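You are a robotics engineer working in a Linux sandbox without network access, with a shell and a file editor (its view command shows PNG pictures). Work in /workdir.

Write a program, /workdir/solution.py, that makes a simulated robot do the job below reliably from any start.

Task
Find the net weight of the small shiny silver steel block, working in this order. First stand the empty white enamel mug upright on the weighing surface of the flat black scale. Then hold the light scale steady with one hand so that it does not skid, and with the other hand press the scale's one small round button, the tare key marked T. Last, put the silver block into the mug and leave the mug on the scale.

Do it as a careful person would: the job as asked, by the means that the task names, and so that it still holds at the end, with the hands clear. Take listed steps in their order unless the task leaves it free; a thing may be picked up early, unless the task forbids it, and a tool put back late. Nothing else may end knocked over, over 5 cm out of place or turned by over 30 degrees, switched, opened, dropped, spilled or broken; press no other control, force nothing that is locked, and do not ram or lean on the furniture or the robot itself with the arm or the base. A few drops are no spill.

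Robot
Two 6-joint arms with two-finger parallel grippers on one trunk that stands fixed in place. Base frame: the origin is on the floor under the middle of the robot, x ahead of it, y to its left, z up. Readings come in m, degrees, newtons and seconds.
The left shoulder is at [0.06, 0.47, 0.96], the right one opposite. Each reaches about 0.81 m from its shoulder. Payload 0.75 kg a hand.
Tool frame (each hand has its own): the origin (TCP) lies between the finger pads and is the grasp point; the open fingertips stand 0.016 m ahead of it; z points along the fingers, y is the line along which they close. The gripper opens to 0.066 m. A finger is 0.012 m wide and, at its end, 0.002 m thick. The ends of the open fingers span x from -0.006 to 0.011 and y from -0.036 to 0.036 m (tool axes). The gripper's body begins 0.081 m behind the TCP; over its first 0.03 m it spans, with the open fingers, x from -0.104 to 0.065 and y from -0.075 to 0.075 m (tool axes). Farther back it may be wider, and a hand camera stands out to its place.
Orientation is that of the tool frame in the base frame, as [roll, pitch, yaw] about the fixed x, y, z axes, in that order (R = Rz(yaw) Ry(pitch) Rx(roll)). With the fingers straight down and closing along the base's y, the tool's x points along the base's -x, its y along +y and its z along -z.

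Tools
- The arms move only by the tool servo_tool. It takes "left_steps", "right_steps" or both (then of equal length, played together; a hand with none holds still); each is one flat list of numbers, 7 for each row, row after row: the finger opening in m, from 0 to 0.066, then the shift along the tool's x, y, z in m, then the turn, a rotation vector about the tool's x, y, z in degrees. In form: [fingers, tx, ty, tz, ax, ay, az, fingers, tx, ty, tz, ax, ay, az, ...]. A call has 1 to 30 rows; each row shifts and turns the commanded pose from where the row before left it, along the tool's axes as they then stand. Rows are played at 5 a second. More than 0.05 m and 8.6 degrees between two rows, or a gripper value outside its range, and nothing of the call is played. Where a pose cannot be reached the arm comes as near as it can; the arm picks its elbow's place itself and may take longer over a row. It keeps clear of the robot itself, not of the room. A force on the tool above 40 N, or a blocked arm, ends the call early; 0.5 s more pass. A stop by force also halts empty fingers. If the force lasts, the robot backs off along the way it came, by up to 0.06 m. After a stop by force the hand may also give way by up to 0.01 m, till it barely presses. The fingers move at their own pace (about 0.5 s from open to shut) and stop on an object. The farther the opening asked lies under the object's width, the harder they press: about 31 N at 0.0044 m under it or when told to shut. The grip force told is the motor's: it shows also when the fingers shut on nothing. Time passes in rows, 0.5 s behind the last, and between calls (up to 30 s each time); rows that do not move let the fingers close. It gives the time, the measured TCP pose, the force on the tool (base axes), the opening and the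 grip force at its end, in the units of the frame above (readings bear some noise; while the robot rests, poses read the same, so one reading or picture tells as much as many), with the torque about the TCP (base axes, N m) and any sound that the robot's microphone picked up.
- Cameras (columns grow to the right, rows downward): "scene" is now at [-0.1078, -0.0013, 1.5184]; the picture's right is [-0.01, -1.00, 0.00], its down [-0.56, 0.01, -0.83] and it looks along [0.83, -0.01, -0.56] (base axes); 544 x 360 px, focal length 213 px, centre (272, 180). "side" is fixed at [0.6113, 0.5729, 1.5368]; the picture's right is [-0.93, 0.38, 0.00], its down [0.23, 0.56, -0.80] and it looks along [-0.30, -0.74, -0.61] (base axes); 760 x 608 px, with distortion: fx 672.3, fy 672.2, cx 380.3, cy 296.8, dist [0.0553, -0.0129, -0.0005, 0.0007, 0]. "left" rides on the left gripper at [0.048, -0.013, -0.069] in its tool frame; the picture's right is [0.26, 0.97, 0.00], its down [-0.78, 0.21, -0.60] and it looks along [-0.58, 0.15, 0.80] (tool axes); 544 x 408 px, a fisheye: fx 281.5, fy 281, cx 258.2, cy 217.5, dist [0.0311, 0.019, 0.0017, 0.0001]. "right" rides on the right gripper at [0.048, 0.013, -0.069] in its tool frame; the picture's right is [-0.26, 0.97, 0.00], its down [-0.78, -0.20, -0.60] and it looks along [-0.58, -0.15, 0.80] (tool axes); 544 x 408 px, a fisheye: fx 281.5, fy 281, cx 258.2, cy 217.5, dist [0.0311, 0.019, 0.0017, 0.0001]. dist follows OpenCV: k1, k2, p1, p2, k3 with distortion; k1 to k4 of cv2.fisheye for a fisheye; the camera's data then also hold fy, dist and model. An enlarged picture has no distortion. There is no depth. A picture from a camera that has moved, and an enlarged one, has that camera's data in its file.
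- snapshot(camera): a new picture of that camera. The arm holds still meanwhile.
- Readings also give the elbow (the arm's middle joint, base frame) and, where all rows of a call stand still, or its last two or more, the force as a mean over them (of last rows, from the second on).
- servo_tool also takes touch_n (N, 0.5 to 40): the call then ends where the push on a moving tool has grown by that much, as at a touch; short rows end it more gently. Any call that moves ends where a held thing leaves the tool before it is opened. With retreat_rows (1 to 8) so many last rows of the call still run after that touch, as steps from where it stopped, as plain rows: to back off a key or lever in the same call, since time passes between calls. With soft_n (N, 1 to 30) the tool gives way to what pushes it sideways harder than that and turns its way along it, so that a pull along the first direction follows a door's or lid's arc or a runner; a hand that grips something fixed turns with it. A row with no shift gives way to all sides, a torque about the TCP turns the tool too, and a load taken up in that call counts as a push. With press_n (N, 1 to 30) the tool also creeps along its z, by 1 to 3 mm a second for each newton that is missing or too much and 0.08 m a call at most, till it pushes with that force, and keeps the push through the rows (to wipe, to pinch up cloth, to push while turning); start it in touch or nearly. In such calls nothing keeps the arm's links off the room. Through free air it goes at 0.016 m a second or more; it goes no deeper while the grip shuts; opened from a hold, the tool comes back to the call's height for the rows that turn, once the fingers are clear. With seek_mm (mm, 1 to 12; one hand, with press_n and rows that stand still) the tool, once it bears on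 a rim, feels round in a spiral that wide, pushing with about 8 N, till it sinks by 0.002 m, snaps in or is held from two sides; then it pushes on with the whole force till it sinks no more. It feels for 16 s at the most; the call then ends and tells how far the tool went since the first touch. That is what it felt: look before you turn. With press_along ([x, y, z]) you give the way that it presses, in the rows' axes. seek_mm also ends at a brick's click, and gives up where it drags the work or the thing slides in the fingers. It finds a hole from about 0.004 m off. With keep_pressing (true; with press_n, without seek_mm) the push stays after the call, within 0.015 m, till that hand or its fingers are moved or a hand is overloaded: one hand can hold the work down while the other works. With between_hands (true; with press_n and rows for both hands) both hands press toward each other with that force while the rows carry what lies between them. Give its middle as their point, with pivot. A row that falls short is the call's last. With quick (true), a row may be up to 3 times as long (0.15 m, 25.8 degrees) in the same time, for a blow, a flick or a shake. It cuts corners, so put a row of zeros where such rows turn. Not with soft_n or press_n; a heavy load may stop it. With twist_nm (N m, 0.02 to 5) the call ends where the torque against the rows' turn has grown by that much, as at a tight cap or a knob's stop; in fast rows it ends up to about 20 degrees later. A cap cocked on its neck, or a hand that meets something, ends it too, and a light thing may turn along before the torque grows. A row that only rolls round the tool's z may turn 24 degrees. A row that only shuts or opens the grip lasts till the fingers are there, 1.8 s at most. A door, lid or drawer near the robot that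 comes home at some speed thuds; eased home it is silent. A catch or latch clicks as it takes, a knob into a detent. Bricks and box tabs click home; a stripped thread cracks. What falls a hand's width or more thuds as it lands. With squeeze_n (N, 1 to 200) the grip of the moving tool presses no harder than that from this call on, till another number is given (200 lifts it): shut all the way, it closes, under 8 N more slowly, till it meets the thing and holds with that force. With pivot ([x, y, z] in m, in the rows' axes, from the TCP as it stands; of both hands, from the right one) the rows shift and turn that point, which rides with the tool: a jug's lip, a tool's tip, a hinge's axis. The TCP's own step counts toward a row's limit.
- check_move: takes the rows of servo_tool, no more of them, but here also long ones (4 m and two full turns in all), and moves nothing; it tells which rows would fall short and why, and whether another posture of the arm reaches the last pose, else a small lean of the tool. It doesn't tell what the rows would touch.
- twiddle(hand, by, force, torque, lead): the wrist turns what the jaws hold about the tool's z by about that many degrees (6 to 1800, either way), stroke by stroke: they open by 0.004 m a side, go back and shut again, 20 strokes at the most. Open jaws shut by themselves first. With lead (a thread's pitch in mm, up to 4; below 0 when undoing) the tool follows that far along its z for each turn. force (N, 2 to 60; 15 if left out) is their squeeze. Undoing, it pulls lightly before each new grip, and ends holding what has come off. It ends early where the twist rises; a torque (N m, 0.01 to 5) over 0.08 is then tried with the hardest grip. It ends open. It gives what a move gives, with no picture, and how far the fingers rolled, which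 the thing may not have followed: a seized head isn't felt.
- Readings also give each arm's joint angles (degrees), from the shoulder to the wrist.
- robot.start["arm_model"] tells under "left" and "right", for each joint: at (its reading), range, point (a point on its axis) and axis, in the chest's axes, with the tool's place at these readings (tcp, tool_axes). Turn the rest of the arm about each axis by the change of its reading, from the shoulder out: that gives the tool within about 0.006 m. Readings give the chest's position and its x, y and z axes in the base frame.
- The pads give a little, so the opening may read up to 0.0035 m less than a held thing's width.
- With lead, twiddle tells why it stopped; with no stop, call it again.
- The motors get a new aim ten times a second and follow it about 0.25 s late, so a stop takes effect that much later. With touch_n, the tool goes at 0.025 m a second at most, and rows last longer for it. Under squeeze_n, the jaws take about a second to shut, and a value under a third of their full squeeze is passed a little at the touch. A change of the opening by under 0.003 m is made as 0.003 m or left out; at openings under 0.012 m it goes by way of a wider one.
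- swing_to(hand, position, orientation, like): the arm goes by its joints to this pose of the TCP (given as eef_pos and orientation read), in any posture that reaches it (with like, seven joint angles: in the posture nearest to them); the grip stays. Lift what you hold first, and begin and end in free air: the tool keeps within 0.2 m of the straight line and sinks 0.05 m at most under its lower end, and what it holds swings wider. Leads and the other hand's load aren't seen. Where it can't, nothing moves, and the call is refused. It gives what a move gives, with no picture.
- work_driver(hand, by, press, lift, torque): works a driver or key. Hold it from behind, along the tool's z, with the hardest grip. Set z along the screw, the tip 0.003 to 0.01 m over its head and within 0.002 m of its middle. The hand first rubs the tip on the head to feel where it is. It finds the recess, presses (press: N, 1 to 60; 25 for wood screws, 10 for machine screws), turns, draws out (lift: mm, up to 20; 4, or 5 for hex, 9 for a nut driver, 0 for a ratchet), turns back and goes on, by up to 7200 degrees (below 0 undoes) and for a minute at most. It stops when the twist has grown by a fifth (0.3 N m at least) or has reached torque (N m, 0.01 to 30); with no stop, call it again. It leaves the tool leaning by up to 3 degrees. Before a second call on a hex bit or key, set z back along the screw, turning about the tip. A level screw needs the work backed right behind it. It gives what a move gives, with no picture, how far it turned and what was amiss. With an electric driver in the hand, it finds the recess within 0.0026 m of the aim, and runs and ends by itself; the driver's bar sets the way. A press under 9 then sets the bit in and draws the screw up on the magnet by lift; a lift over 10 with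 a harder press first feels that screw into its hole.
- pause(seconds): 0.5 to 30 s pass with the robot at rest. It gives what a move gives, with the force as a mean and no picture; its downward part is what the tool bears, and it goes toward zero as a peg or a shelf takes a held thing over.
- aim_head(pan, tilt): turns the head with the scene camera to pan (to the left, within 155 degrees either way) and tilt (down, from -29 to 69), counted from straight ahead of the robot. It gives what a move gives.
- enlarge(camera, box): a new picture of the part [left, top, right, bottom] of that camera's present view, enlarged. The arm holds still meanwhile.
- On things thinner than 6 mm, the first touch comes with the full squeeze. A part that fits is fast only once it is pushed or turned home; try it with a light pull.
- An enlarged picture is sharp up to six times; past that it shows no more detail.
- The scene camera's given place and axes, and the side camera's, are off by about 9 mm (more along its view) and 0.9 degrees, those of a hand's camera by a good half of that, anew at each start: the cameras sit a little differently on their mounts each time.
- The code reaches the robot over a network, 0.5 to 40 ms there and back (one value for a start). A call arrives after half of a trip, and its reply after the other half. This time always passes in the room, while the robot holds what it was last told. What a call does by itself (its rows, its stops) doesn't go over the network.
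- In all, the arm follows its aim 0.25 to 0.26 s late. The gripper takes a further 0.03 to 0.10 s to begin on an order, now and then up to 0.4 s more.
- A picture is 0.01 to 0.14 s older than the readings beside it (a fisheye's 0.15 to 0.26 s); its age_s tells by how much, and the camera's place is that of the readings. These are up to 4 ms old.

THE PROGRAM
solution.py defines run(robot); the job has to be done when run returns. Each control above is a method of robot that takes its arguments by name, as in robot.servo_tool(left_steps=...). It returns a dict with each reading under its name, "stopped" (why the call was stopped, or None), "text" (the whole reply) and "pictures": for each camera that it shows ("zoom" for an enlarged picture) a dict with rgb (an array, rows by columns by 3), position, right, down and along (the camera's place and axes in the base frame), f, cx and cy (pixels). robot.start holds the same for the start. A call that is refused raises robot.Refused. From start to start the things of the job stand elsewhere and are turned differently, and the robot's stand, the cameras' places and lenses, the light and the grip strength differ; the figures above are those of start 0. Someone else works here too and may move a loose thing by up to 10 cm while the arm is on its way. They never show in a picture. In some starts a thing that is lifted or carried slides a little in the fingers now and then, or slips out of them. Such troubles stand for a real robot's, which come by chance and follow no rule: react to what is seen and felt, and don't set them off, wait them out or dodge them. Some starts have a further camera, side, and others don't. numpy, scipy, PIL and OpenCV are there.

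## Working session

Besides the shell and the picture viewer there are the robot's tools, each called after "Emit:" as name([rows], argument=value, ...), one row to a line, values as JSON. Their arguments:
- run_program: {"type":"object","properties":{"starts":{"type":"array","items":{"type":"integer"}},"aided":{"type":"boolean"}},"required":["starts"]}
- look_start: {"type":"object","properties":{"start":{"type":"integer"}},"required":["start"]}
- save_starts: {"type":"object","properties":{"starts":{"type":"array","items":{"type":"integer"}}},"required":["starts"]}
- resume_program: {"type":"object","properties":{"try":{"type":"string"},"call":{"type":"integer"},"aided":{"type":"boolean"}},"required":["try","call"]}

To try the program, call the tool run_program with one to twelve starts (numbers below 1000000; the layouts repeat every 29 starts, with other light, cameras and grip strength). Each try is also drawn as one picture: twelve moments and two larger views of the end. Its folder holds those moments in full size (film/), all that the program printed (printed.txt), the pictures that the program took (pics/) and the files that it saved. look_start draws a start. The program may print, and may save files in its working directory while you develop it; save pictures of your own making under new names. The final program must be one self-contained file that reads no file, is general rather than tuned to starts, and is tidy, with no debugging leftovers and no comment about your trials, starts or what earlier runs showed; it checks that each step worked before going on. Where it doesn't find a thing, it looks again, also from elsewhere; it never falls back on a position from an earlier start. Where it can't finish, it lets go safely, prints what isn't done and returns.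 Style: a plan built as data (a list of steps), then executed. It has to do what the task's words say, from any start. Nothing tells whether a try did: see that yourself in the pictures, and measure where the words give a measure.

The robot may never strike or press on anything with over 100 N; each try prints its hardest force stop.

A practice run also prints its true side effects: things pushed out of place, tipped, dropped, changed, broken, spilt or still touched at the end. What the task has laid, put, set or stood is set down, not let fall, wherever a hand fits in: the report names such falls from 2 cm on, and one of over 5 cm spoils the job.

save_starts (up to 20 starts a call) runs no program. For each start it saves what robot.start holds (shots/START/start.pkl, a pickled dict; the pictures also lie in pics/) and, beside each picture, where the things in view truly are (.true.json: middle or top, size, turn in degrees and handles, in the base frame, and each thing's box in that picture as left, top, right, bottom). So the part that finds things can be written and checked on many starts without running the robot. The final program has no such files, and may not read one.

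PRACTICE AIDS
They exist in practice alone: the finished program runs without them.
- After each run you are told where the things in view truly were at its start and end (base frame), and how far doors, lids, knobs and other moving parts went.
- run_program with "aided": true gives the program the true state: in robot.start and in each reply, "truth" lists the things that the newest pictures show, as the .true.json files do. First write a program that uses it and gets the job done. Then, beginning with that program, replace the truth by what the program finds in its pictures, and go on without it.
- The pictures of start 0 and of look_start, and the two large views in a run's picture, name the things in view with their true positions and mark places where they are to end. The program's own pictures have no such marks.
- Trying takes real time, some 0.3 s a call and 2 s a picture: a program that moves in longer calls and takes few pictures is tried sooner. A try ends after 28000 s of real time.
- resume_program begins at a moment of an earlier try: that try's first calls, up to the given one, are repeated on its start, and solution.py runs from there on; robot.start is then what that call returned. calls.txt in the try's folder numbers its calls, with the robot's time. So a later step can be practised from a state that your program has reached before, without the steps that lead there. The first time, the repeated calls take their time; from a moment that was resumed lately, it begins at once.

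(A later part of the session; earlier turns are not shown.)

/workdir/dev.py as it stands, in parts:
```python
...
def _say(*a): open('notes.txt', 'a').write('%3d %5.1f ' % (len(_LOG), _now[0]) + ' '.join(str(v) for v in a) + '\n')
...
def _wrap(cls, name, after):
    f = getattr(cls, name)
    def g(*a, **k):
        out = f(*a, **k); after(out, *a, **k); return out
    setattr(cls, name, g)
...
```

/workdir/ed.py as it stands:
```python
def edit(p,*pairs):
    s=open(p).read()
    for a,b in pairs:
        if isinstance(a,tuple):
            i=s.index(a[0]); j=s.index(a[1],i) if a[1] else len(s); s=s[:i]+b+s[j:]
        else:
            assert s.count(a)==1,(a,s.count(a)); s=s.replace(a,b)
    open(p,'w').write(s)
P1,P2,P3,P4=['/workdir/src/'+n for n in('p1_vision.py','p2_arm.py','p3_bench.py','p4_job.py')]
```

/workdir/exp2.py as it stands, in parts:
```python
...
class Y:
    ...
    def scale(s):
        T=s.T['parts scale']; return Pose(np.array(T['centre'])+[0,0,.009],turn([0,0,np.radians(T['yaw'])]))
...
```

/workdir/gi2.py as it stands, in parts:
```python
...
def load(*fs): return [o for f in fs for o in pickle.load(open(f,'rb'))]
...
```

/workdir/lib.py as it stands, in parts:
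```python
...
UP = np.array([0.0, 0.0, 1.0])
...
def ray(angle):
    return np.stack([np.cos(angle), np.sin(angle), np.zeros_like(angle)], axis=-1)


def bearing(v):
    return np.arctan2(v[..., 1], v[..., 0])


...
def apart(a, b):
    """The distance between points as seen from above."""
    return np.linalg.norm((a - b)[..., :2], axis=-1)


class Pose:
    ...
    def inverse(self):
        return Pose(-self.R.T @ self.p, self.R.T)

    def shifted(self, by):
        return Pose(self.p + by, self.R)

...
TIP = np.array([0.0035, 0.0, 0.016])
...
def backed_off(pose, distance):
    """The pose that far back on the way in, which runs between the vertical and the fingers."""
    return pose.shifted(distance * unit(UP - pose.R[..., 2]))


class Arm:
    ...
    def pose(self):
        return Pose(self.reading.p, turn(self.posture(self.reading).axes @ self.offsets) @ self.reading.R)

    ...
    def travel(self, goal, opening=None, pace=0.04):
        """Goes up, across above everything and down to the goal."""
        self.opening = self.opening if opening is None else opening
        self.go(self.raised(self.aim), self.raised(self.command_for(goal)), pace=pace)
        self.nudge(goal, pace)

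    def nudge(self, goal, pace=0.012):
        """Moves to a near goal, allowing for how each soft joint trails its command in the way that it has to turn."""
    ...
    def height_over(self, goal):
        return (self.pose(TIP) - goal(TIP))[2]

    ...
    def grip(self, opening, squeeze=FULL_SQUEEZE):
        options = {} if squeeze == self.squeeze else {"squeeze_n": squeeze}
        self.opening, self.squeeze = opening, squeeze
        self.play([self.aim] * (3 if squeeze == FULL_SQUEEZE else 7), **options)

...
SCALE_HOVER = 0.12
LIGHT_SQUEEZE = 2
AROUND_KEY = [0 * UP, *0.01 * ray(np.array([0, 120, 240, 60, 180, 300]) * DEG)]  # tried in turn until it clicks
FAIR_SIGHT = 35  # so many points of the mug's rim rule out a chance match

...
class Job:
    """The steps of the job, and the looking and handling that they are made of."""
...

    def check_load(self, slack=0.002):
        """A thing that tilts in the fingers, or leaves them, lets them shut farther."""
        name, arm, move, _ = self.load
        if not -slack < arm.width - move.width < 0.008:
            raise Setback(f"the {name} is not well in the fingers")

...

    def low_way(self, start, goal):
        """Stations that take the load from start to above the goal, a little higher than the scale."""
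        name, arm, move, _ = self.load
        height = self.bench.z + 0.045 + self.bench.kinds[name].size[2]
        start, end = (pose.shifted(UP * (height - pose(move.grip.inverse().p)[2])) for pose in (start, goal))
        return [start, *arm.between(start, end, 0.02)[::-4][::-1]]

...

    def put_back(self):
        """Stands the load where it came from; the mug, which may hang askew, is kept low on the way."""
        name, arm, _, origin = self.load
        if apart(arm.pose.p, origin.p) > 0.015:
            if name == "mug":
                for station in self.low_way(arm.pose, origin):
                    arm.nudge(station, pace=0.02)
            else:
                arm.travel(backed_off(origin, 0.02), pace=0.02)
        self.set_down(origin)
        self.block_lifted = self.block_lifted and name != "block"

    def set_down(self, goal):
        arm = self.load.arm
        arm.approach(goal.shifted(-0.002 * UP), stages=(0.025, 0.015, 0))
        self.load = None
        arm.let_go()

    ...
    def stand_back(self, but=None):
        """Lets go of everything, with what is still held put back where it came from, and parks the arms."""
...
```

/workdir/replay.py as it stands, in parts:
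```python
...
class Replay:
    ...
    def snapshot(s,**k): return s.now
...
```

```bash
cd /workdir && cat src/p1_vision.py
```

```text
"""Weighs a steel block in a mug: mug onto the scale, hold the scale and tare it, block into the mug.

The head camera finds the things roughly; the hand that is about to touch one measures it again with
its own camera. Hand poses are chosen by search against a model of the arms and of the bench.
Lengths are in metres and angles in radians, in the base frame unless said otherwise.
"""
from collections import Counter, namedtuple
from copy import copy
from itertools import chain, dropwhile, product

import cv2
import numpy as np
from scipy.ndimage import distance_transform_edt, gaussian_filter1d, map_coordinates
from scipy.spatial import cKDTree
from scipy.spatial.transform import Rotation

UP = np.array([0.0, 0.0, 1.0])
DEG = np.pi / 180
CORNERS = np.array([[1, 1, 0], [-1, 1, 0], [-1, -1, 0], [1, -1, 0]])
BENCH_Z = 0.90
WORK_MIDDLE = np.array([0.48, 0.05, BENCH_Z])
WORK_SPAN = (0.26, 0.42)

# A thing's own frame lies in the middle of its top; the mug's x points along its handle.
SCALE_SIZE = np.array([0.17, 0.22, 0.018])
SCALE_PAN = np.array([0.0, 0.018, 0.0])
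SCALE_KEY = np.array([0.055, -0.086, 0.003])
SCALE_MARGIN = np.array([-0.056, -0.084, 0.0])
SCALE_DISPLAY = np.array([0.0, -0.086, 0.0003])
MUG_OUTER, MUG_INNER, MUG_HEIGHT, MUG_DEPTH = 0.043, 0.039, 0.08, 0.0765
BLOCK_SIZES = ((0.04, 0.03, 0.015), (0.04, 0.015, 0.03), (0.03, 0.015, 0.04))


class Setback(Exception):
    """A step did not go as intended and has to be tried anew."""


# ---------------------------------------------------------------------------------------- geometry

def turn(vector):
    return Rotation.from_rotvec(vector).as_matrix()


def turn_of(matrix):
    return Rotation.from_matrix(matrix).as_rotvec()


def unit(v):
    return v / (np.linalg.norm(v, axis=-1, keepdims=True) + 1e-12)


def ray(angle):
    return np.stack([np.cos(angle), np.sin(angle), np.zeros_like(angle)], axis=-1)


def bearing(v):
    return np.arctan2(v[..., 1], v[..., 0])


def angle_between(a, b):
    return np.arccos(np.clip((a * b).sum(axis=-1), -1, 1))


def apart(a, b):
    """The distance between points as seen from above."""
    return np.linalg.norm((a - b)[..., :2], axis=-1)


class Pose:
    """A place and three axes, or a stack of them."""

    def __init__(self, p=(0, 0, 0), R=np.eye(3)):
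        self.p, self.R = np.array(p, float), np.array(R, float)

    def __call__(self, points):
        moved = np.asarray(points) @ np.swapaxes(self.R, -1, -2)
        return moved + (self.p[:, None] if self.p.ndim == 2 and moved.ndim == 3 else self.p)

    def __mul__(self, other):
        return Pose(self(other.p), self.R @ other.R)

    def __getitem__(self, index):
        return Pose(self.p[index], self.R[index])

    def inverse(self):
        return Pose(-self.R.T @ self.p, self.R.T)

    def shifted(self, by):
        return Pose(self.p + by, self.R)

    def nudged(self, x):
        return Pose(self.p + x[:3], turn(x[3:]) @ self.R)

    @property
    def yaw(self):
        return bearing(self.R[..., 0])

    @property
    def leans(self):
        return angle_between(self.R[:, 2], UP) > 8 * DEG


def level(p, yaw):
    return Pose(p, turn(UP * yaw))


def anchored(R, anchor, target):
    """The pose with axes R whose own point anchor lies at target."""
    return Pose(target - (R @ np.asarray(anchor)[..., None])[..., 0], R)


def combinations(*axes):
    """Every combination of the axes' values, as one flat array for each axis."""
    return [grid.ravel() for grid in np.meshgrid(*axes, indexing="ij")]


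def lattice(*axes):
    return np.stack(np.meshgrid(*axes, indexing="ij"), axis=-1)


def box_points(low, high, counts=(2, 2, 2)):
    return lattice(*map(np.linspace, np.broadcast_to(low, 3), high, counts)).reshape(-1, 3)


def box_distance(local, middle, half):
    q = np.abs(local - middle) - half
    return np.linalg.norm(np.maximum(q, 0), axis=-1) + np.minimum(q.max(axis=-1), 0)


# ------------------------------------------------------------------------------------------ vision

WOOD_WARMTH = 0.5  # the scale's outline is sought up to this warmth only, so that red things make no edge on wood

# An outline of a model: a step (sign 1: higher outside, -1: higher inside) or a ridge (sign 0) of at
# least the given contrast in one of a view's maps.
Edge = namedtuple("Edge", "channel sign contrast points outward along")
# A kind of thing is sought at these yaws and in these steps; that share of its visible outline has to fit, and it
# may stand askew by about that tilt.
Kind = namedtuple("Kind", "size edges yaws step share tilt")
Fit = namedtuple("Fit", "pose share count covariance")


def rounded_box(length, width, radius, step, middle=(0, 0, 0)):
    """Points on a level rounded rectangle, with their outward and running directions."""
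    points, outward = [], []
    corners = CORNERS * [length / 2 - radius, width / 2 - radius, 0]
    for i, corner in enumerate(corners):
        side = corners[(i + 1) % 4] - corner
        on_arc, on_side = int(radius * np.pi / 2 / step), int(np.linalg.norm(side) / step)
        places = [(i + (k + 0.5) / on_arc, 0) for k in range(on_arc)]
        places += [(i + 1, (k + 1) / (on_side + 1)) for k in range(on_side)]
        for quarters, part in places:
            outward.append(ray(quarters * np.pi / 2))
            points.append(corner + part * side + radius * outward[-1])
    return np.array(points) + middle, np.array(outward), np.cross(UP, outward)


def block_kind(size, channel, sign):
    outline = Edge(channel, sign, 0.03, *rounded_box(size[0] - 0.0006, size[1] - 0.0006, 0, 0.003))
    return Kind(np.array(size), [outline], np.arange(0, 180, 10) * DEG, 0.0015, 0.65, 0.002)


SCALE = Kind(SCALE_SIZE,
             [Edge("wood", 1, 0.03, *rounded_box(0.168, 0.218, 0.02, 0.004, (0, 0, -0.0015))),
              Edge("light", -1, 0.03, *rounded_box(0.0602, 0.0242, 0, 0.003, SCALE_DISPLAY))],
             np.arange(0, 180, 4) * DEG, 0.004, 0.6, 0.002)
MUG = Kind(np.array([2 * MUG_OUTER, 2 * MUG_OUTER, MUG_HEIGHT]),
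           [Edge("blue", 0, 0.016, *rounded_box(0.086, 0.086, MUG_OUTER, 0.003))], np.zeros(1), 0.002, 0.82, 0.03)
DULL_BLOCKS = [block_kind(size, "dull", 1) for size in BLOCK_SIZES]
BRIGHT_BLOCKS = [block_kind(size, "light", -1) for size in BLOCK_SIZES]


def camera_of(picture):
    return Pose(picture["position"], np.column_stack([picture[axis] for axis in ("right", "down", "along")]))


class View:
    """A picture as maps that bring out the things: tops that mirror the ceiling are less warm than wood."""

    def __init__(self, picture, camera):
        self.lens, self.camera = picture, camera
        rgb = cv2.GaussianBlur(picture["rgb"].astype(np.float32), (0, 0), 0.8) + 8
        red, green, blue = np.moveaxis(rgb, -1, 0)
        warm, light = np.log(red / blue), rgb.mean(axis=2) / 255
        self.maps = {"warm": warm, "light": light, "dull": warm - 0.2 * light, "red": np.log(red / green),
                     "wood": np.minimum(warm, WOOD_WARMTH), "blue": np.log(2 * blue / (red + green)),
                     "clear": np.ones_like(red)}

    def copy(self):
        twin = copy(self)
        twin.maps = {**self.maps, "clear": self.maps["clear"].copy()}
        return twin

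    def in_frame(self, frame):
        """The same view, for points that are given in this frame."""
        twin = copy(self)
        twin.camera = frame.inverse() * self.camera
        return twin

    def project(self, points):
        x, y, z = np.moveaxis((np.asarray(points) - self.camera.p) @ self.camera.R, -1, 0)
        lens = self.lens
        if lens.get("model") == "fisheye":
            r = np.hypot(x, y) + 1e-12
            angle = np.arctan2(r, z)
            gain = angle * np.polyval([*lens["dist"][3::-1], 1.0], angle ** 2) / r
        else:
            gain = 1 / np.maximum(z, 1e-3)
        return np.stack([lens["cx"] + lens["f"] * x * gain, lens["cy"] + lens.get("fy", lens["f"]) * y * gain], axis=-1)

    def sample(self, channel, pixels):
        """A map's values at a two-dimensional array of pixels; NaN where the view is hidden."""
        u, v = np.moveaxis(np.clip(pixels - 0.5, -1e4, 1e4).astype(np.float32), -1, 0)
        values, clear = (cv2.remap(self.maps[name], u, v, cv2.INTER_LINEAR) for name in (channel, "clear"))
        return np.where(clear > 0.99, values, np.nan)

    def at(self, channel, points):
        return self.sample(channel, self.project(points))

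    def hide(self, points):
        """Leaves out the part of the picture that the hull of these points covers."""
        hull = cv2.convexHull(np.clip(self.project(points), -1e4, 1e4).astype(np.int32))
        cv2.fillConvexPoly(self.maps["clear"], hull, 0)
        cv2.polylines(self.maps["clear"], [hull], True, 0, 5)


def agreement(edge, inner, on, outer):
    """How well samples across an edge agree with it, from 0 to 1; hidden ones count a little."""
    contrast = edge.sign * (outer - inner) if edge.sign else on - (inner + outer) / 2
    return np.nan_to_num(np.clip(contrast / (4 * edge.contrast), 0, 1), nan=0.25)


def likely_poses(view, kind, middle, span, yaws, allowed=None):
    """The level poses at allowed places around middle at which the kind's outline matches the picture best."""
    edge, step = kind.edges[0], kind.step
    pad = int(np.linalg.norm(edge.points, axis=1).max() / step) + 4
    rows, columns = (int(s / step) for s in span)
    ground = middle + step * lattice(np.arange(-rows - pad, rows + pad + 1),
                                     np.arange(-columns - pad, columns + pad + 1), [0])[:, :, 0]
    plan = view.at(edge.channel, ground + UP * edge.points[0, 2])

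    def window(offset):
        i, j = np.round(offset[:2] / step).astype(int) + pad
        return plan[i:i + 2 * rows + 1, j:j + 2 * columns + 1]

    every = slice(None, None, len(edge.points) // 50 + 1)
    scores = np.array([
        sum(agreement(edge, *(window(point + k * step * out) for k in (-2, 0, 2)))
            for point, out in zip(edge.points[every] @ R.T, edge.outward[every] @ R.T))
        for R in (turn(UP * yaw) for yaw in yaws)])
    places = ground[pad:-pad, pad:-pad]
    if allowed:
        scores *= allowed(places)
    for _ in range(3):
        k, i, j = np.unravel_index(scores.argmax(), scores.shape)
        if scores[k, i, j] > 0:
            yield level(places[i, j], yaws[k])
        scores[:, max(i - 6, 0):i + 7, max(j - 6, 0):j + 7] = 0


def trace(view, edge, pose, reach):
    """Seeks the edge up to reach pixels to either side of where the pose puts it."""
    pixels = view.project(pose(edge.points))
    run = unit(view.project(pose(edge.points + 1e-4 * edge.along)) - pixels)
    normal = run[:, ::-1] * [1, -1]
    out = view.project(pose(edge.points + 1e-4 * edge.outward)) - pixels
    normal *= np.sign((out * normal).sum(axis=1))[:, None]
    steps = np.arange(-reach - 3, reach + 3.1, 0.5)
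    across = pixels[:, None] + steps[:, None] * normal[:, None]
    profile = np.mean([view.sample(edge.channel, across + k * run[:, None]) for k in (-1.5, 0, 1.5)], axis=0)
    if edge.sign:
        response = 2 * edge.sign * gaussian_filter1d(profile, 1.5, axis=1, order=1, truncate=3)
    else:
        response = gaussian_filter1d(profile, 3, axis=1, truncate=2)
        response -= gaussian_filter1d(profile, 8, axis=1, truncate=1.5)
    visible = np.isfinite(response[:, len(steps) // 2])
    response = np.nan_to_num(response)
    rated = response * (np.abs(steps) <= reach) / (1 + (steps / reach) ** 2)
    best = np.clip(rated.argmax(axis=1), 1, len(steps) - 2)
    a, b, c = (response[np.arange(len(pixels)), best + k] for k in (-1, 0, 1))
    offset = steps[best] + 0.25 * np.clip((c - a) / np.maximum(2 * b - a - c, 1e-9), -1, 1)
    return pixels + offset[:, None] * normal, normal, visible & (b > edge.contrast), visible


def fit(view, edges, pose, spread, reaches=(12, 8, 5, 3, 3)):
    """Moves a model onto its edges in the picture; spread tells how unsure its six freedoms are."""
    x, spread = np.zeros(6), np.array(spread, float)
    points = np.vstack([edge.points for edge in edges])
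    for reach in reaches:
        traces = [trace(view, edge, pose.nudged(x), reach) for edge in edges]
        target, normal, found, visible = map(np.concatenate, zip(*traces))

        def miss(x):
            return ((view.project(pose.nudged(x)(points)) - target) * normal).sum(axis=1)

        for _ in range(4):
            r = miss(x)
            J = np.column_stack([(miss(x + 1e-5 * d) - r) / 1e-5 for d in np.eye(6)])
            weight = found / (1 + (r / (0.3 * reach)) ** 2) ** 2
            H = J.T @ (J * weight[:, None]) + np.diag(spread ** -2)
            x -= np.linalg.solve(H, J.T @ (weight * r) + x / spread ** 2)
    count = (found & (np.abs(miss(x)) < 1.5)).sum()
    return Fit(pose.nudged(x), count / max(visible.sum(), 1), count, np.linalg.inv(H))


def best_fit(view, kind, poses, spread):
    """The best fit from these poses, with or without the kind's inner edge, if enough shows to fix its place."""
    fits = []
    for pose, last in product(poses, range(len(kind.edges))):
        pixels = np.ptp(view.project(pose(np.eye(3) * (2 * kind.step + 0.1 * spread[3]))), axis=0).max()
        found = fit(view, kind.edges[:last + 1], pose, spread, np.geomspace(np.clip(pixels, 4, 24), 3, 5).round())
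        doubt = np.sqrt(np.trace(found.covariance[:2, :2]))
        if found.share > kind.share and found.count >= 20 and doubt < 0.003 + 0.015 * kind.size.max():
            fits.append(found)
    return max(fits, key=lambda f: f.share * f.count, default=None)


def locate(view, kind, middle, span, rise=0.002, lean=0.0, allowed=None):
    """Seeks a thing, turned any way, whose top lies around middle; rise and lean are the doubts about the camera."""
    poses, tilt = likely_poses(view, kind, middle, span, kind.yaws, allowed), kind.tilt + lean
    return best_fit(view, kind, poses, [0.02, 0.02, rise, tilt, tilt, 0.1])


def relocate(view, kind, known, rise, lean):
    """Seeks a thing near its known pose."""
    yaws, tilt = kind.yaws[:3] - kind.yaws[:3].mean(), kind.tilt + lean
    offsets = [Pose(), *likely_poses(view.in_frame(known), kind, np.zeros(3), (0.035, 0.035), yaws)]
    return best_fit(view, kind, [known * offset for offset in offsets], [0.02, 0.02, rise, tilt, tilt, 0.02 + tilt])


def leaning_mugs(near, bench_z):
    """Poses around a place in which the mug has one side of its foot on something low, as it may after a slip."""
    shifts = sorted(box_points([-0.1, -0.1, 0], [0.1, 0.1, 0], (5, 5, 1)), key=np.linalg.norm)
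    for shift, axis in product(shifts, ray(np.arange(0, 360, 45) * DEG)):
        yield Pose(shift + [*near[:2], bench_z + MUG_HEIGHT + 0.008], turn(17 * DEG * axis))


def display_evidence(view, scale):
    """How much the picture speaks for the display lying where this pose puts it; a dark spot speaks against it."""
    edge = SCALE.edges[1]
    dark = np.mean(view.at("light", scale(edge.points - 0.003 * edge.outward)[None]) < 0.28)
    found = fit(view, [edge], scale, [0.002, 0.002, 1e-4, 1e-3, 1e-3, 0.01], (6, 3))
    return (1 - dark) * (found.count / len(edge.points)) ** 2 - 0.5 * dark


FONT = """
.+###+. .+##+.. .+###+. .+###+. ...+#+. +####+. .+###+. +#####+ .+###+. .+###+. ....... .+#++#+
+##+##+ +###+.. +#++##+ +#++##+ ..+###. +#+++.. +##++#+ .+++##+ +#+.+#+ +#++##+ ....... +#+.+#+
+#+.+#+ ++##+.. ++..+#+ ++..+#+ ..####. +#+.... +#+..+. ....#+. +#+.+#+ +#..+#+ ....... +#..+#+
+#+.+#+ ..+#+.. ...+##. ..++#+. .+#+##. +####+. +#+##+. ...+#+. .+###+. +#+.+#+ ....... +#..+#+
+#+.+#+ ..+#+.. ..+##+. ..+##+. +#++##. +#++##+ +##+##+ ..+#+.. .####+. +#####+ .+++++. +#+.+#+
+#+.+#+ ..+#+.. .+##+.. ...+##+ ##++##+ ....+#+ +#+..#+ ..+#+.. +#..+#+ .++++#+ .+###+. .##+##+
+#+.+#+ ..+#+.. +##.... ++..+#+ +#####+ ++..+#+ +#+.+#+ ..##... +#..+#+ .+..+#+ ....... ..+++#+
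.#####. ++###++ +##++++ +##+##+ ...+##. +##+##. +##+##+ .+#+... +##+##+ +##+##. ....... .++.+#.
.++#+.. +#####+ +#####+ .+###+. ....++. .+##+.. .+###+. .+#+... .+###+. .+##+.. ....... .+###+.
"""
FONT_DOTS = np.array([[".+#".index(dot) for dot in word] for word in FONT.split()]).reshape(9, 12, 7)
GLYPHS = dict(zip("0123456789-g", FONT_DOTS.swapaxes(0, 1)))


def standardised(cells):
    flat = cells.reshape(len(cells), -1)
    return unit(flat - flat.mean(axis=1, keepdims=True))


def read_display(view, scale):
    """The grams on the display, by the centred line of glyphs that fits it best; None if none fits well."""
    frame = fit(view, SCALE.edges[1:], scale, [0.003, 0.003, 0.001, 0.005, 0.005, 0.02], (8, 5, 3))
    rows, columns = lattice(np.linspace(0.34, -0.34, 18), np.linspace(-0.465, 0.465, 14)).T.swapaxes(1, 2)
    shifts = box_points([-0.001, -0.001, 0], [0.001, 0.001, 0], (5, 5, 1))[:, None, None]
    lines = []
    for form in ("0 g", "00 g", "000 g", "0000 g", "-0 g", "-00 g", "-000 g"):
        widths = np.array([{"0": 0.556, "-": 0.333, " ": 0.278, "g": 0.611}[sign] for sign in form])
        size, text, matches = min(0.0216, 0.0518 / widths.sum()), "", []
        for sign, width, middle in zip(form, widths, np.cumsum(widths) - widths / 2 - widths.sum() / 2):
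            if sign != " ":
                cell = size * np.dstack([middle + width * columns, rows + (-0.085 if sign == "g" else 0.097), 0 * rows])
                ink = -view.at("light", frame.pose(SCALE_DISPLAY + cell + shifts).reshape(len(shifts), -1, 3))
                names = "0123456789" if sign == "0" else sign
                dots, glyphs = ink.reshape(-1, 9, 2, 7, 2).mean(axis=(2, 4)), np.array([GLYPHS[n] for n in names])
                match = np.nan_to_num(standardised(dots) @ standardised(glyphs).T).max(axis=0)
                text += names[match.argmax()]
                matches.append(match.max())
        lines.append((min(matches), text))
    match, text = max(lines)
    return int(text[:-1]) if match > 0.65 else None


def mark_bench(view):
    """Adds two maps to a view from above: the bare top and the bulky things on it. What was hidden counts as bare."""
    maps = view.maps
    ground = WORK_MIDDLE + lattice(np.arange(-0.12, 0.15, 0.01), np.arange(-0.35, 0.35, 0.01), [0])[:, :, 0]
    warm, red, light = (np.nanmedian(view.at(name, ground)) for name in ("warm", "red", "light"))
    wood = (maps["warm"] > 0.55 * warm) & (np.abs(maps["red"] - red / warm * maps["warm"]) < 0.12)
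    wood &= maps["light"] > 0.4 * light
    outlines = cv2.findContours(wood.astype(np.uint8), cv2.RETR_EXTERNAL, cv2.CHAIN_APPROX_SIMPLE)[0]
    outline = max(outlines, key=cv2.contourArea)
    top = cv2.erode(cv2.fillConvexPoly(np.zeros(wood.shape, np.uint8), cv2.convexHull(outline), 1), np.ones((7, 7)))
    bare = wood | ((top > 0) & (maps["clear"] == 0))
    foreign = cv2.morphologyEx(top * ~bare, cv2.MORPH_OPEN, np.ones((5, 5)))
    _, labels, stats, _ = cv2.connectedComponentsWithStats(foreign)
    small = view.project(WORK_MIDDLE + box_points(0, [0.06, 0.06, 0.02]))
    small_area = cv2.contourArea(cv2.convexHull(small.astype(np.float32)))
    maps["bare"], maps["clear"] = bare.astype(np.float32), np.ones_like(maps["clear"])
    maps["bulky"] = (foreign * (stats[labels, cv2.CC_STAT_AREA] > small_area)).astype(np.float32)


def with_handle(view, rim, known):
    """The mug's pose, turned to where the handle shows whiter than both its sides; in doubt, as it is known."""
    poses = [rim * level((0, 0, 0), yaw) for yaw in np.arange(0, 360, 3) * DEG]
    arch = np.column_stack([[0.052, 0.058, 0.064, 0.069, 0.072], np.zeros(5), [-0.012, -0.012, -0.015, -0.021, -0.028]])

    def whiteness(aside):
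        points = [pose(arch + [0, aside, 0]) for pose in poses]
        return view.at("light", points) - view.at("warm", points)

    contrast = np.minimum(*(whiteness(0.003 * side) - whiteness(0.011 * side) for side in (1, -1)))
    score = gaussian_filter1d(np.nan_to_num(np.clip(contrast, -0.05, 0.25)).mean(axis=1), 1, mode="wrap")
    if known:
        score += 0.09 * np.exp(4 * (np.cos([pose.yaw - known.yaw for pose in poses]) - 1))
    return poses[score.argmax()]


def finger_edge(opening):
    """The silhouette of both fingers' ends for the hand's own camera, in the tool frame."""
    lines = []
    for s in (1, -1):
        front, back = [0.0085, s * (opening / 2 + 0.0014), 0.016], [-0.0014, s * opening / 2, 0.016]
        for start, along, outward, lengths in (
                (front, [0.198, s * 0.445, -1], [0, s, 0.4], np.linspace(0.002, 0.04, 20)),
                (back, [-0.379, s * 0.108, -1], [-1, -s, 0.3], np.linspace(0.002, 0.04, 20)),
                (back, [1, 0, 0], [0, 0, 1], np.linspace(0.002, 0.008, 5))):
            lines += [(start + d * np.array(along), outward, along) for d in lengths]
    return Edge("light", 1, 0.04, *np.swapaxes(lines, 0, 1))


def fit_mount(picture, mount, opening):
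    """The camera's true place in the tool frame, from where it sees the fingers."""
    view, edge = View(picture, mount), finger_edge(opening)
    shifts = lattice(*[np.arange(-0.018, 0.0181, 0.0015)] * 3).reshape(-1, 1, 3)
    inner, outer = (view.at("light", (edge.points + k * edge.outward)[::2] + shifts) for k in (-0.001, 0.001))
    best = shifts[agreement(edge, inner, None, outer).sum(axis=1).argmax(), 0]
    found = fit(view, [edge], Pose(best), [0.003] * 3 + [0.006] * 3, (8, 6, 4, 3))
    return found._replace(pose=found.pose.inverse() * mount)
```

```bash
cd /workdir && ls runs/055_start1091 runs/055_start1091/film runs/056_start1091 runs/057_start1091; cat runs/055_start1091/printed.txt; sed -n 10,45p runs/055_start1091/calls.txt | cut -c1-220; cat runs/056_start1091/printed.txt | cut -c1-400; cat runs/057_start1091/printed.txt | cut -c1-400; cat solution.py; cat ed.py
```

```text
runs/055_start1091:
calls.txt
film
film.png
pics
printed.txt
solution.py

runs/055_start1091/film:
00_0s.png
01_19s.png
02_45s.png
03_99s.png
04_152s.png
05_211s.png
06_264s.png
07_332s.png
08_430s.png
09_557s.png
10_708s.png
11_841s.png

runs/056_start1091:
calls.txt
film
film.png
pics
printed.txt
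solution.py

runs/057_start1091:
calls.txt
film
film.png
pics
printed.txt
solution.py
Trying to stand the mug on the scale: the mug is not well in the fingers
Trying to stand the mug on the scale: the right arm was stopped: stopped in row 1 (right hand): the held thing left the tool; the commanded pose is now the measured one
Trying to stand the mug on the scale: the mug was not found
Trying to stand the mug on the scale: the mug was not found
Trying to stand the mug on the scale: the mug was not found
Trying to stand the mug on the scale: the mug was not found
Trying to stand the mug on the scale: the mug was not found
Trying to stand the mug on the scale: the mug was not found
Trying to stand the mug on the scale: the mug was not found
Trying to stand the mug on the scale: the mug was not found
Not done: stand the mug on the scale; hold the scale and press its tare key; put the block into the mug
10 19.4 s servo_tool
11 20.4 s servo_tool
12 21.4 s pause
13 21.4 s snapshot
14 28.1 s servo_tool
15 29.2 s servo_tool
16 30.2 s pause
17 30.3 s snapshot
18 31.8 s servo_tool
19 32.9 s servo_tool
20 34.1 s servo_tool
21 35.0 s servo_tool
22 36.3 s servo_tool
23 37.7 s servo_tool
24 39.2 s servo_tool
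25 40.7 s servo_tool
26 41.7 s servo_tool
27 43.2 s servo_tool
28 44.8 s servo_tool
29 46.0 s servo_tool
30 47.1 s servo_tool
31 47.9 s servo_tool
32 49.7 s servo_tool
33 50.4 s servo_tool
34 53.5 s servo_tool
35 54.3 s swing_to
36 54.3 s enlarge
37 66.1 s servo_tool
38 67.1 s servo_tool
39 68.1 s pause
40 68.1 s snapshot
41 82.8 s servo_tool
42 83.8 s servo_tool
43 84.8 s pause
44 84.8 s snapshot
45 99.1 s servo_tool
{'right_eef_pos': [0.3669, -0.1081, 1.0202], 'right_orientation': [-177.8, -2.3, -41.1], 'right_wrist_force': [9.4, 7.9, 20.2], 'right_torque': [-0.34, 0.35, -0.05], 'right_width': 0.0018, 'right_gripper_force': 33.0, 'right_elbow': [0.166, -0.3411, 1.2159]}
{"name": "enamel mug", "centre": [0.383, -0.114, 0.955], "size": [0.118, 0.086, 0.08], "yaw": -61.0, "tilt": 31, "foot_top_z": [0.888, 1.022], "handles": [[0.413, -0.159, 0.976]]}
{'right_eef_pos': [0.4088, -0.1662, 1.014], 'right_orientation': [-177.7, -0.8, -94.2], 'right_wrist_force': [5.5, 5.1, 3.7], 'right_torque': [-0.01, -0.03, 0.03], 'right_width': 0.001, 'right_gripper_force': 33.0, 'right_elbow': [0.178, -0.3641, 1.2209]}
{"name": "enamel mug", "centre": [0.404, -0.148, 0.949], "size": [0.118, 0.086, 0.08], "yaw": -111.0, "tilt": 58, "foot_top_z": [0.875, 1.023], "handles": [[0.393, -0.203, 0.936]]}
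import json
def run(robot):
    s = robot.start
    print({k: s[k] for k in s if k.startswith('right') and 'joint' not in k})
    r = robot.snapshot(camera='right')
    t = r['truth']; t = t['things'] if isinstance(t, dict) else t
    for o in t:
        if 'mug' in o['name']: print(json.dumps(o))
    robot.enlarge(camera='scene', box=[250, 110, 370, 190])
    robot.snapshot(camera='side')
def edit(p,*pairs):
    s=open(p).read()
    for a,b in pairs:
        if isinstance(a,tuple):
            i=s.index(a[0]); j=s.index(a[1],i) if a[1] else len(s); s=s[:i]+b+s[j:]
        else:
            assert s.count(a)==1,(a,s.count(a)); s=s.replace(a,b)
    open(p,'w').write(s)
P1,P2,P3,P4=['/workdir/src/'+n for n in('p1_vision.py','p2_arm.py','p3_bench.py','p4_job.py')]
```

```bash
cd /workdir && cat > /tmp/e.py <<'EOF'
from ed import *
edit(P4,
('''FAIR_SIGHT = 35''', '''RIGHTING_ARC = ((0.07, 0.06), (0.045, 0.05), (0.02, 0.037), (0.0, 0.022))  # inward and up from a grip on the rim
FAIR_SIGHT = 35'''),
('''    def low_way(self, start, goal):
        """Stations that take the load from start to above the goal, a little higher than the scale."""
        name, arm, move, _ = self.load
        height = self.bench.z + 0.045 + self.bench.kinds[name].size[2]
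''', '''    def low_way(self, start, goal, clearance=0.045):
        """Stations that take the load from start to above the goal, a little higher than the scale."""
        name, arm, move, _ = self.load
        height = self.bench.z + clearance + self.bench.kinds[name].size[2]
'''),
(('''    def put_back(self):''', '''    def set_down(self, goal):'''), '''    def righting_way(self):
        """Stations that take back a mug that hangs by its rim, and tip it upright about the low edge of its foot."""
        _, arm, move, origin = self.load
        inward = ray(bearing(origin(move.grip.inverse().p) - origin(TIP)))
        arc = [origin.shifted(along * inward + up * UP) for along, up in RIGHTING_ARC]
        ground = self.bench.ground(np.linspace(arm.pose.p, arc[0].p, 9)).max()
        return self.low_way(arm.pose, arc[0], ground - self.bench.z + RIGHTING_ARC[0][1]) + arc

    def put_back(self):
        """Stands the load where it came from; the mug is kept low on the way."""
        name, arm, move, origin = self.load
        if name == "mug" and np.linalg.norm(arm.pose.p - origin.p) > 0.015:
            askew = arm.width < move.width - SLID
            for station in self.righting_way() if askew else self.low_way(arm.pose, origin):
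                arm.nudge(station, pace=0.02)
        elif apart(arm.pose.p, origin.p) > 0.015:
            arm.travel(backed_off(origin, 0.02), pace=0.02)
        self.set_down(origin)
        self.block_lifted = self.block_lifted and name != "block"

'''),
('def check_load(self, slack=0.002):', 'def check_load(self, slack=SLID):'),
('LIGHT_SQUEEZE = 2\n', 'LIGHT_SQUEEZE = 2\nSLID = 0.002  # fingers that have shut this much farther no longer hold their load well\n'),
)
EOF
PYTHONPATH=. python3 /tmp/e.py
cat > shallow.py <<'EOF'


# dev: the mug sits only at the fingertips; the trouble is noticed at a later station; stop after the put-back
OLD = False
_pick0, _cl0, _state = Job.pick, Job.check_load, {}
def _hang(j, tag):
    j.robot.snapshot(camera='scene'); m = _T.get('enamel mug')
    a = _state['arm']
    _say('   HANG', tag, m and (m['centre'], m['tilt']), 'w', a.width, 'tip', a.pose(TIP) * 1e3)
def _pick1(j, name, move):
    _pick0(j, name, move)
    if name != 'mug' or _state: return
    _, arm, mv, origin = j.load
    rng = np.random.default_rng(int(abs(origin.p[0]) * 1e6))
    rise = rng.uniform(.015, .0195)
    arm.grip(0.02)
    for _ in range(3): arm.nudge(origin.shifted(rise * UP), pace=.004)
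    arm.grip(0)
    _state.update(arm=arm, left=int(rng.integers(1, 4)))
    _say('   SHALLOW', '%.1f' % (1e3 * arm.height_over(origin)), 'w', arm.width, 'was', mv.width, 'stations', _state['left'])
def _cl1(j, *a, **k):
    if not _state or j.load.name != 'mug': return _cl0(j, *a, **k)
    _state['left'] -= 1; _hang(j, 'fwd')
    if _state['left'] <= 0: _back(j)
def _back(j):
    name, arm, move, origin = j.load
    if arm.width >= move.width - SLID:
        _say('   HANG width not low'); j.load = j.load._replace(move=move._replace(width=arm.width + .003))
    if OLD: Job.righting_way = lambda j: j.low_way(j.load.arm.pose, j.load.origin) if apart(j.load.arm.pose.p, j.load.origin.p) > .015 else []
    _wrap(Arm, 'nudge', lambda o, a, *x, **k: j.load and _hang(j, 'back'))
    try: j.stand_back()
    except Setback: j.stand_back()
    _hang(j, 'end'); raise KeyboardInterrupt
_cs0 = Job.check_stayed
Job.check_stayed = lambda j, n: _back(j) if _state and j.load else _cs0(j, n)
Job.pick, Job.check_load = _pick1, _cl1
_run2 = run
def run(robot):
    try: _run2(robot)
    except KeyboardInterrupt: print('dev: stop')
EOF
./mk dev shallow.py; awk 'length>120' lib.py
```

```text
1681 lib.py
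```

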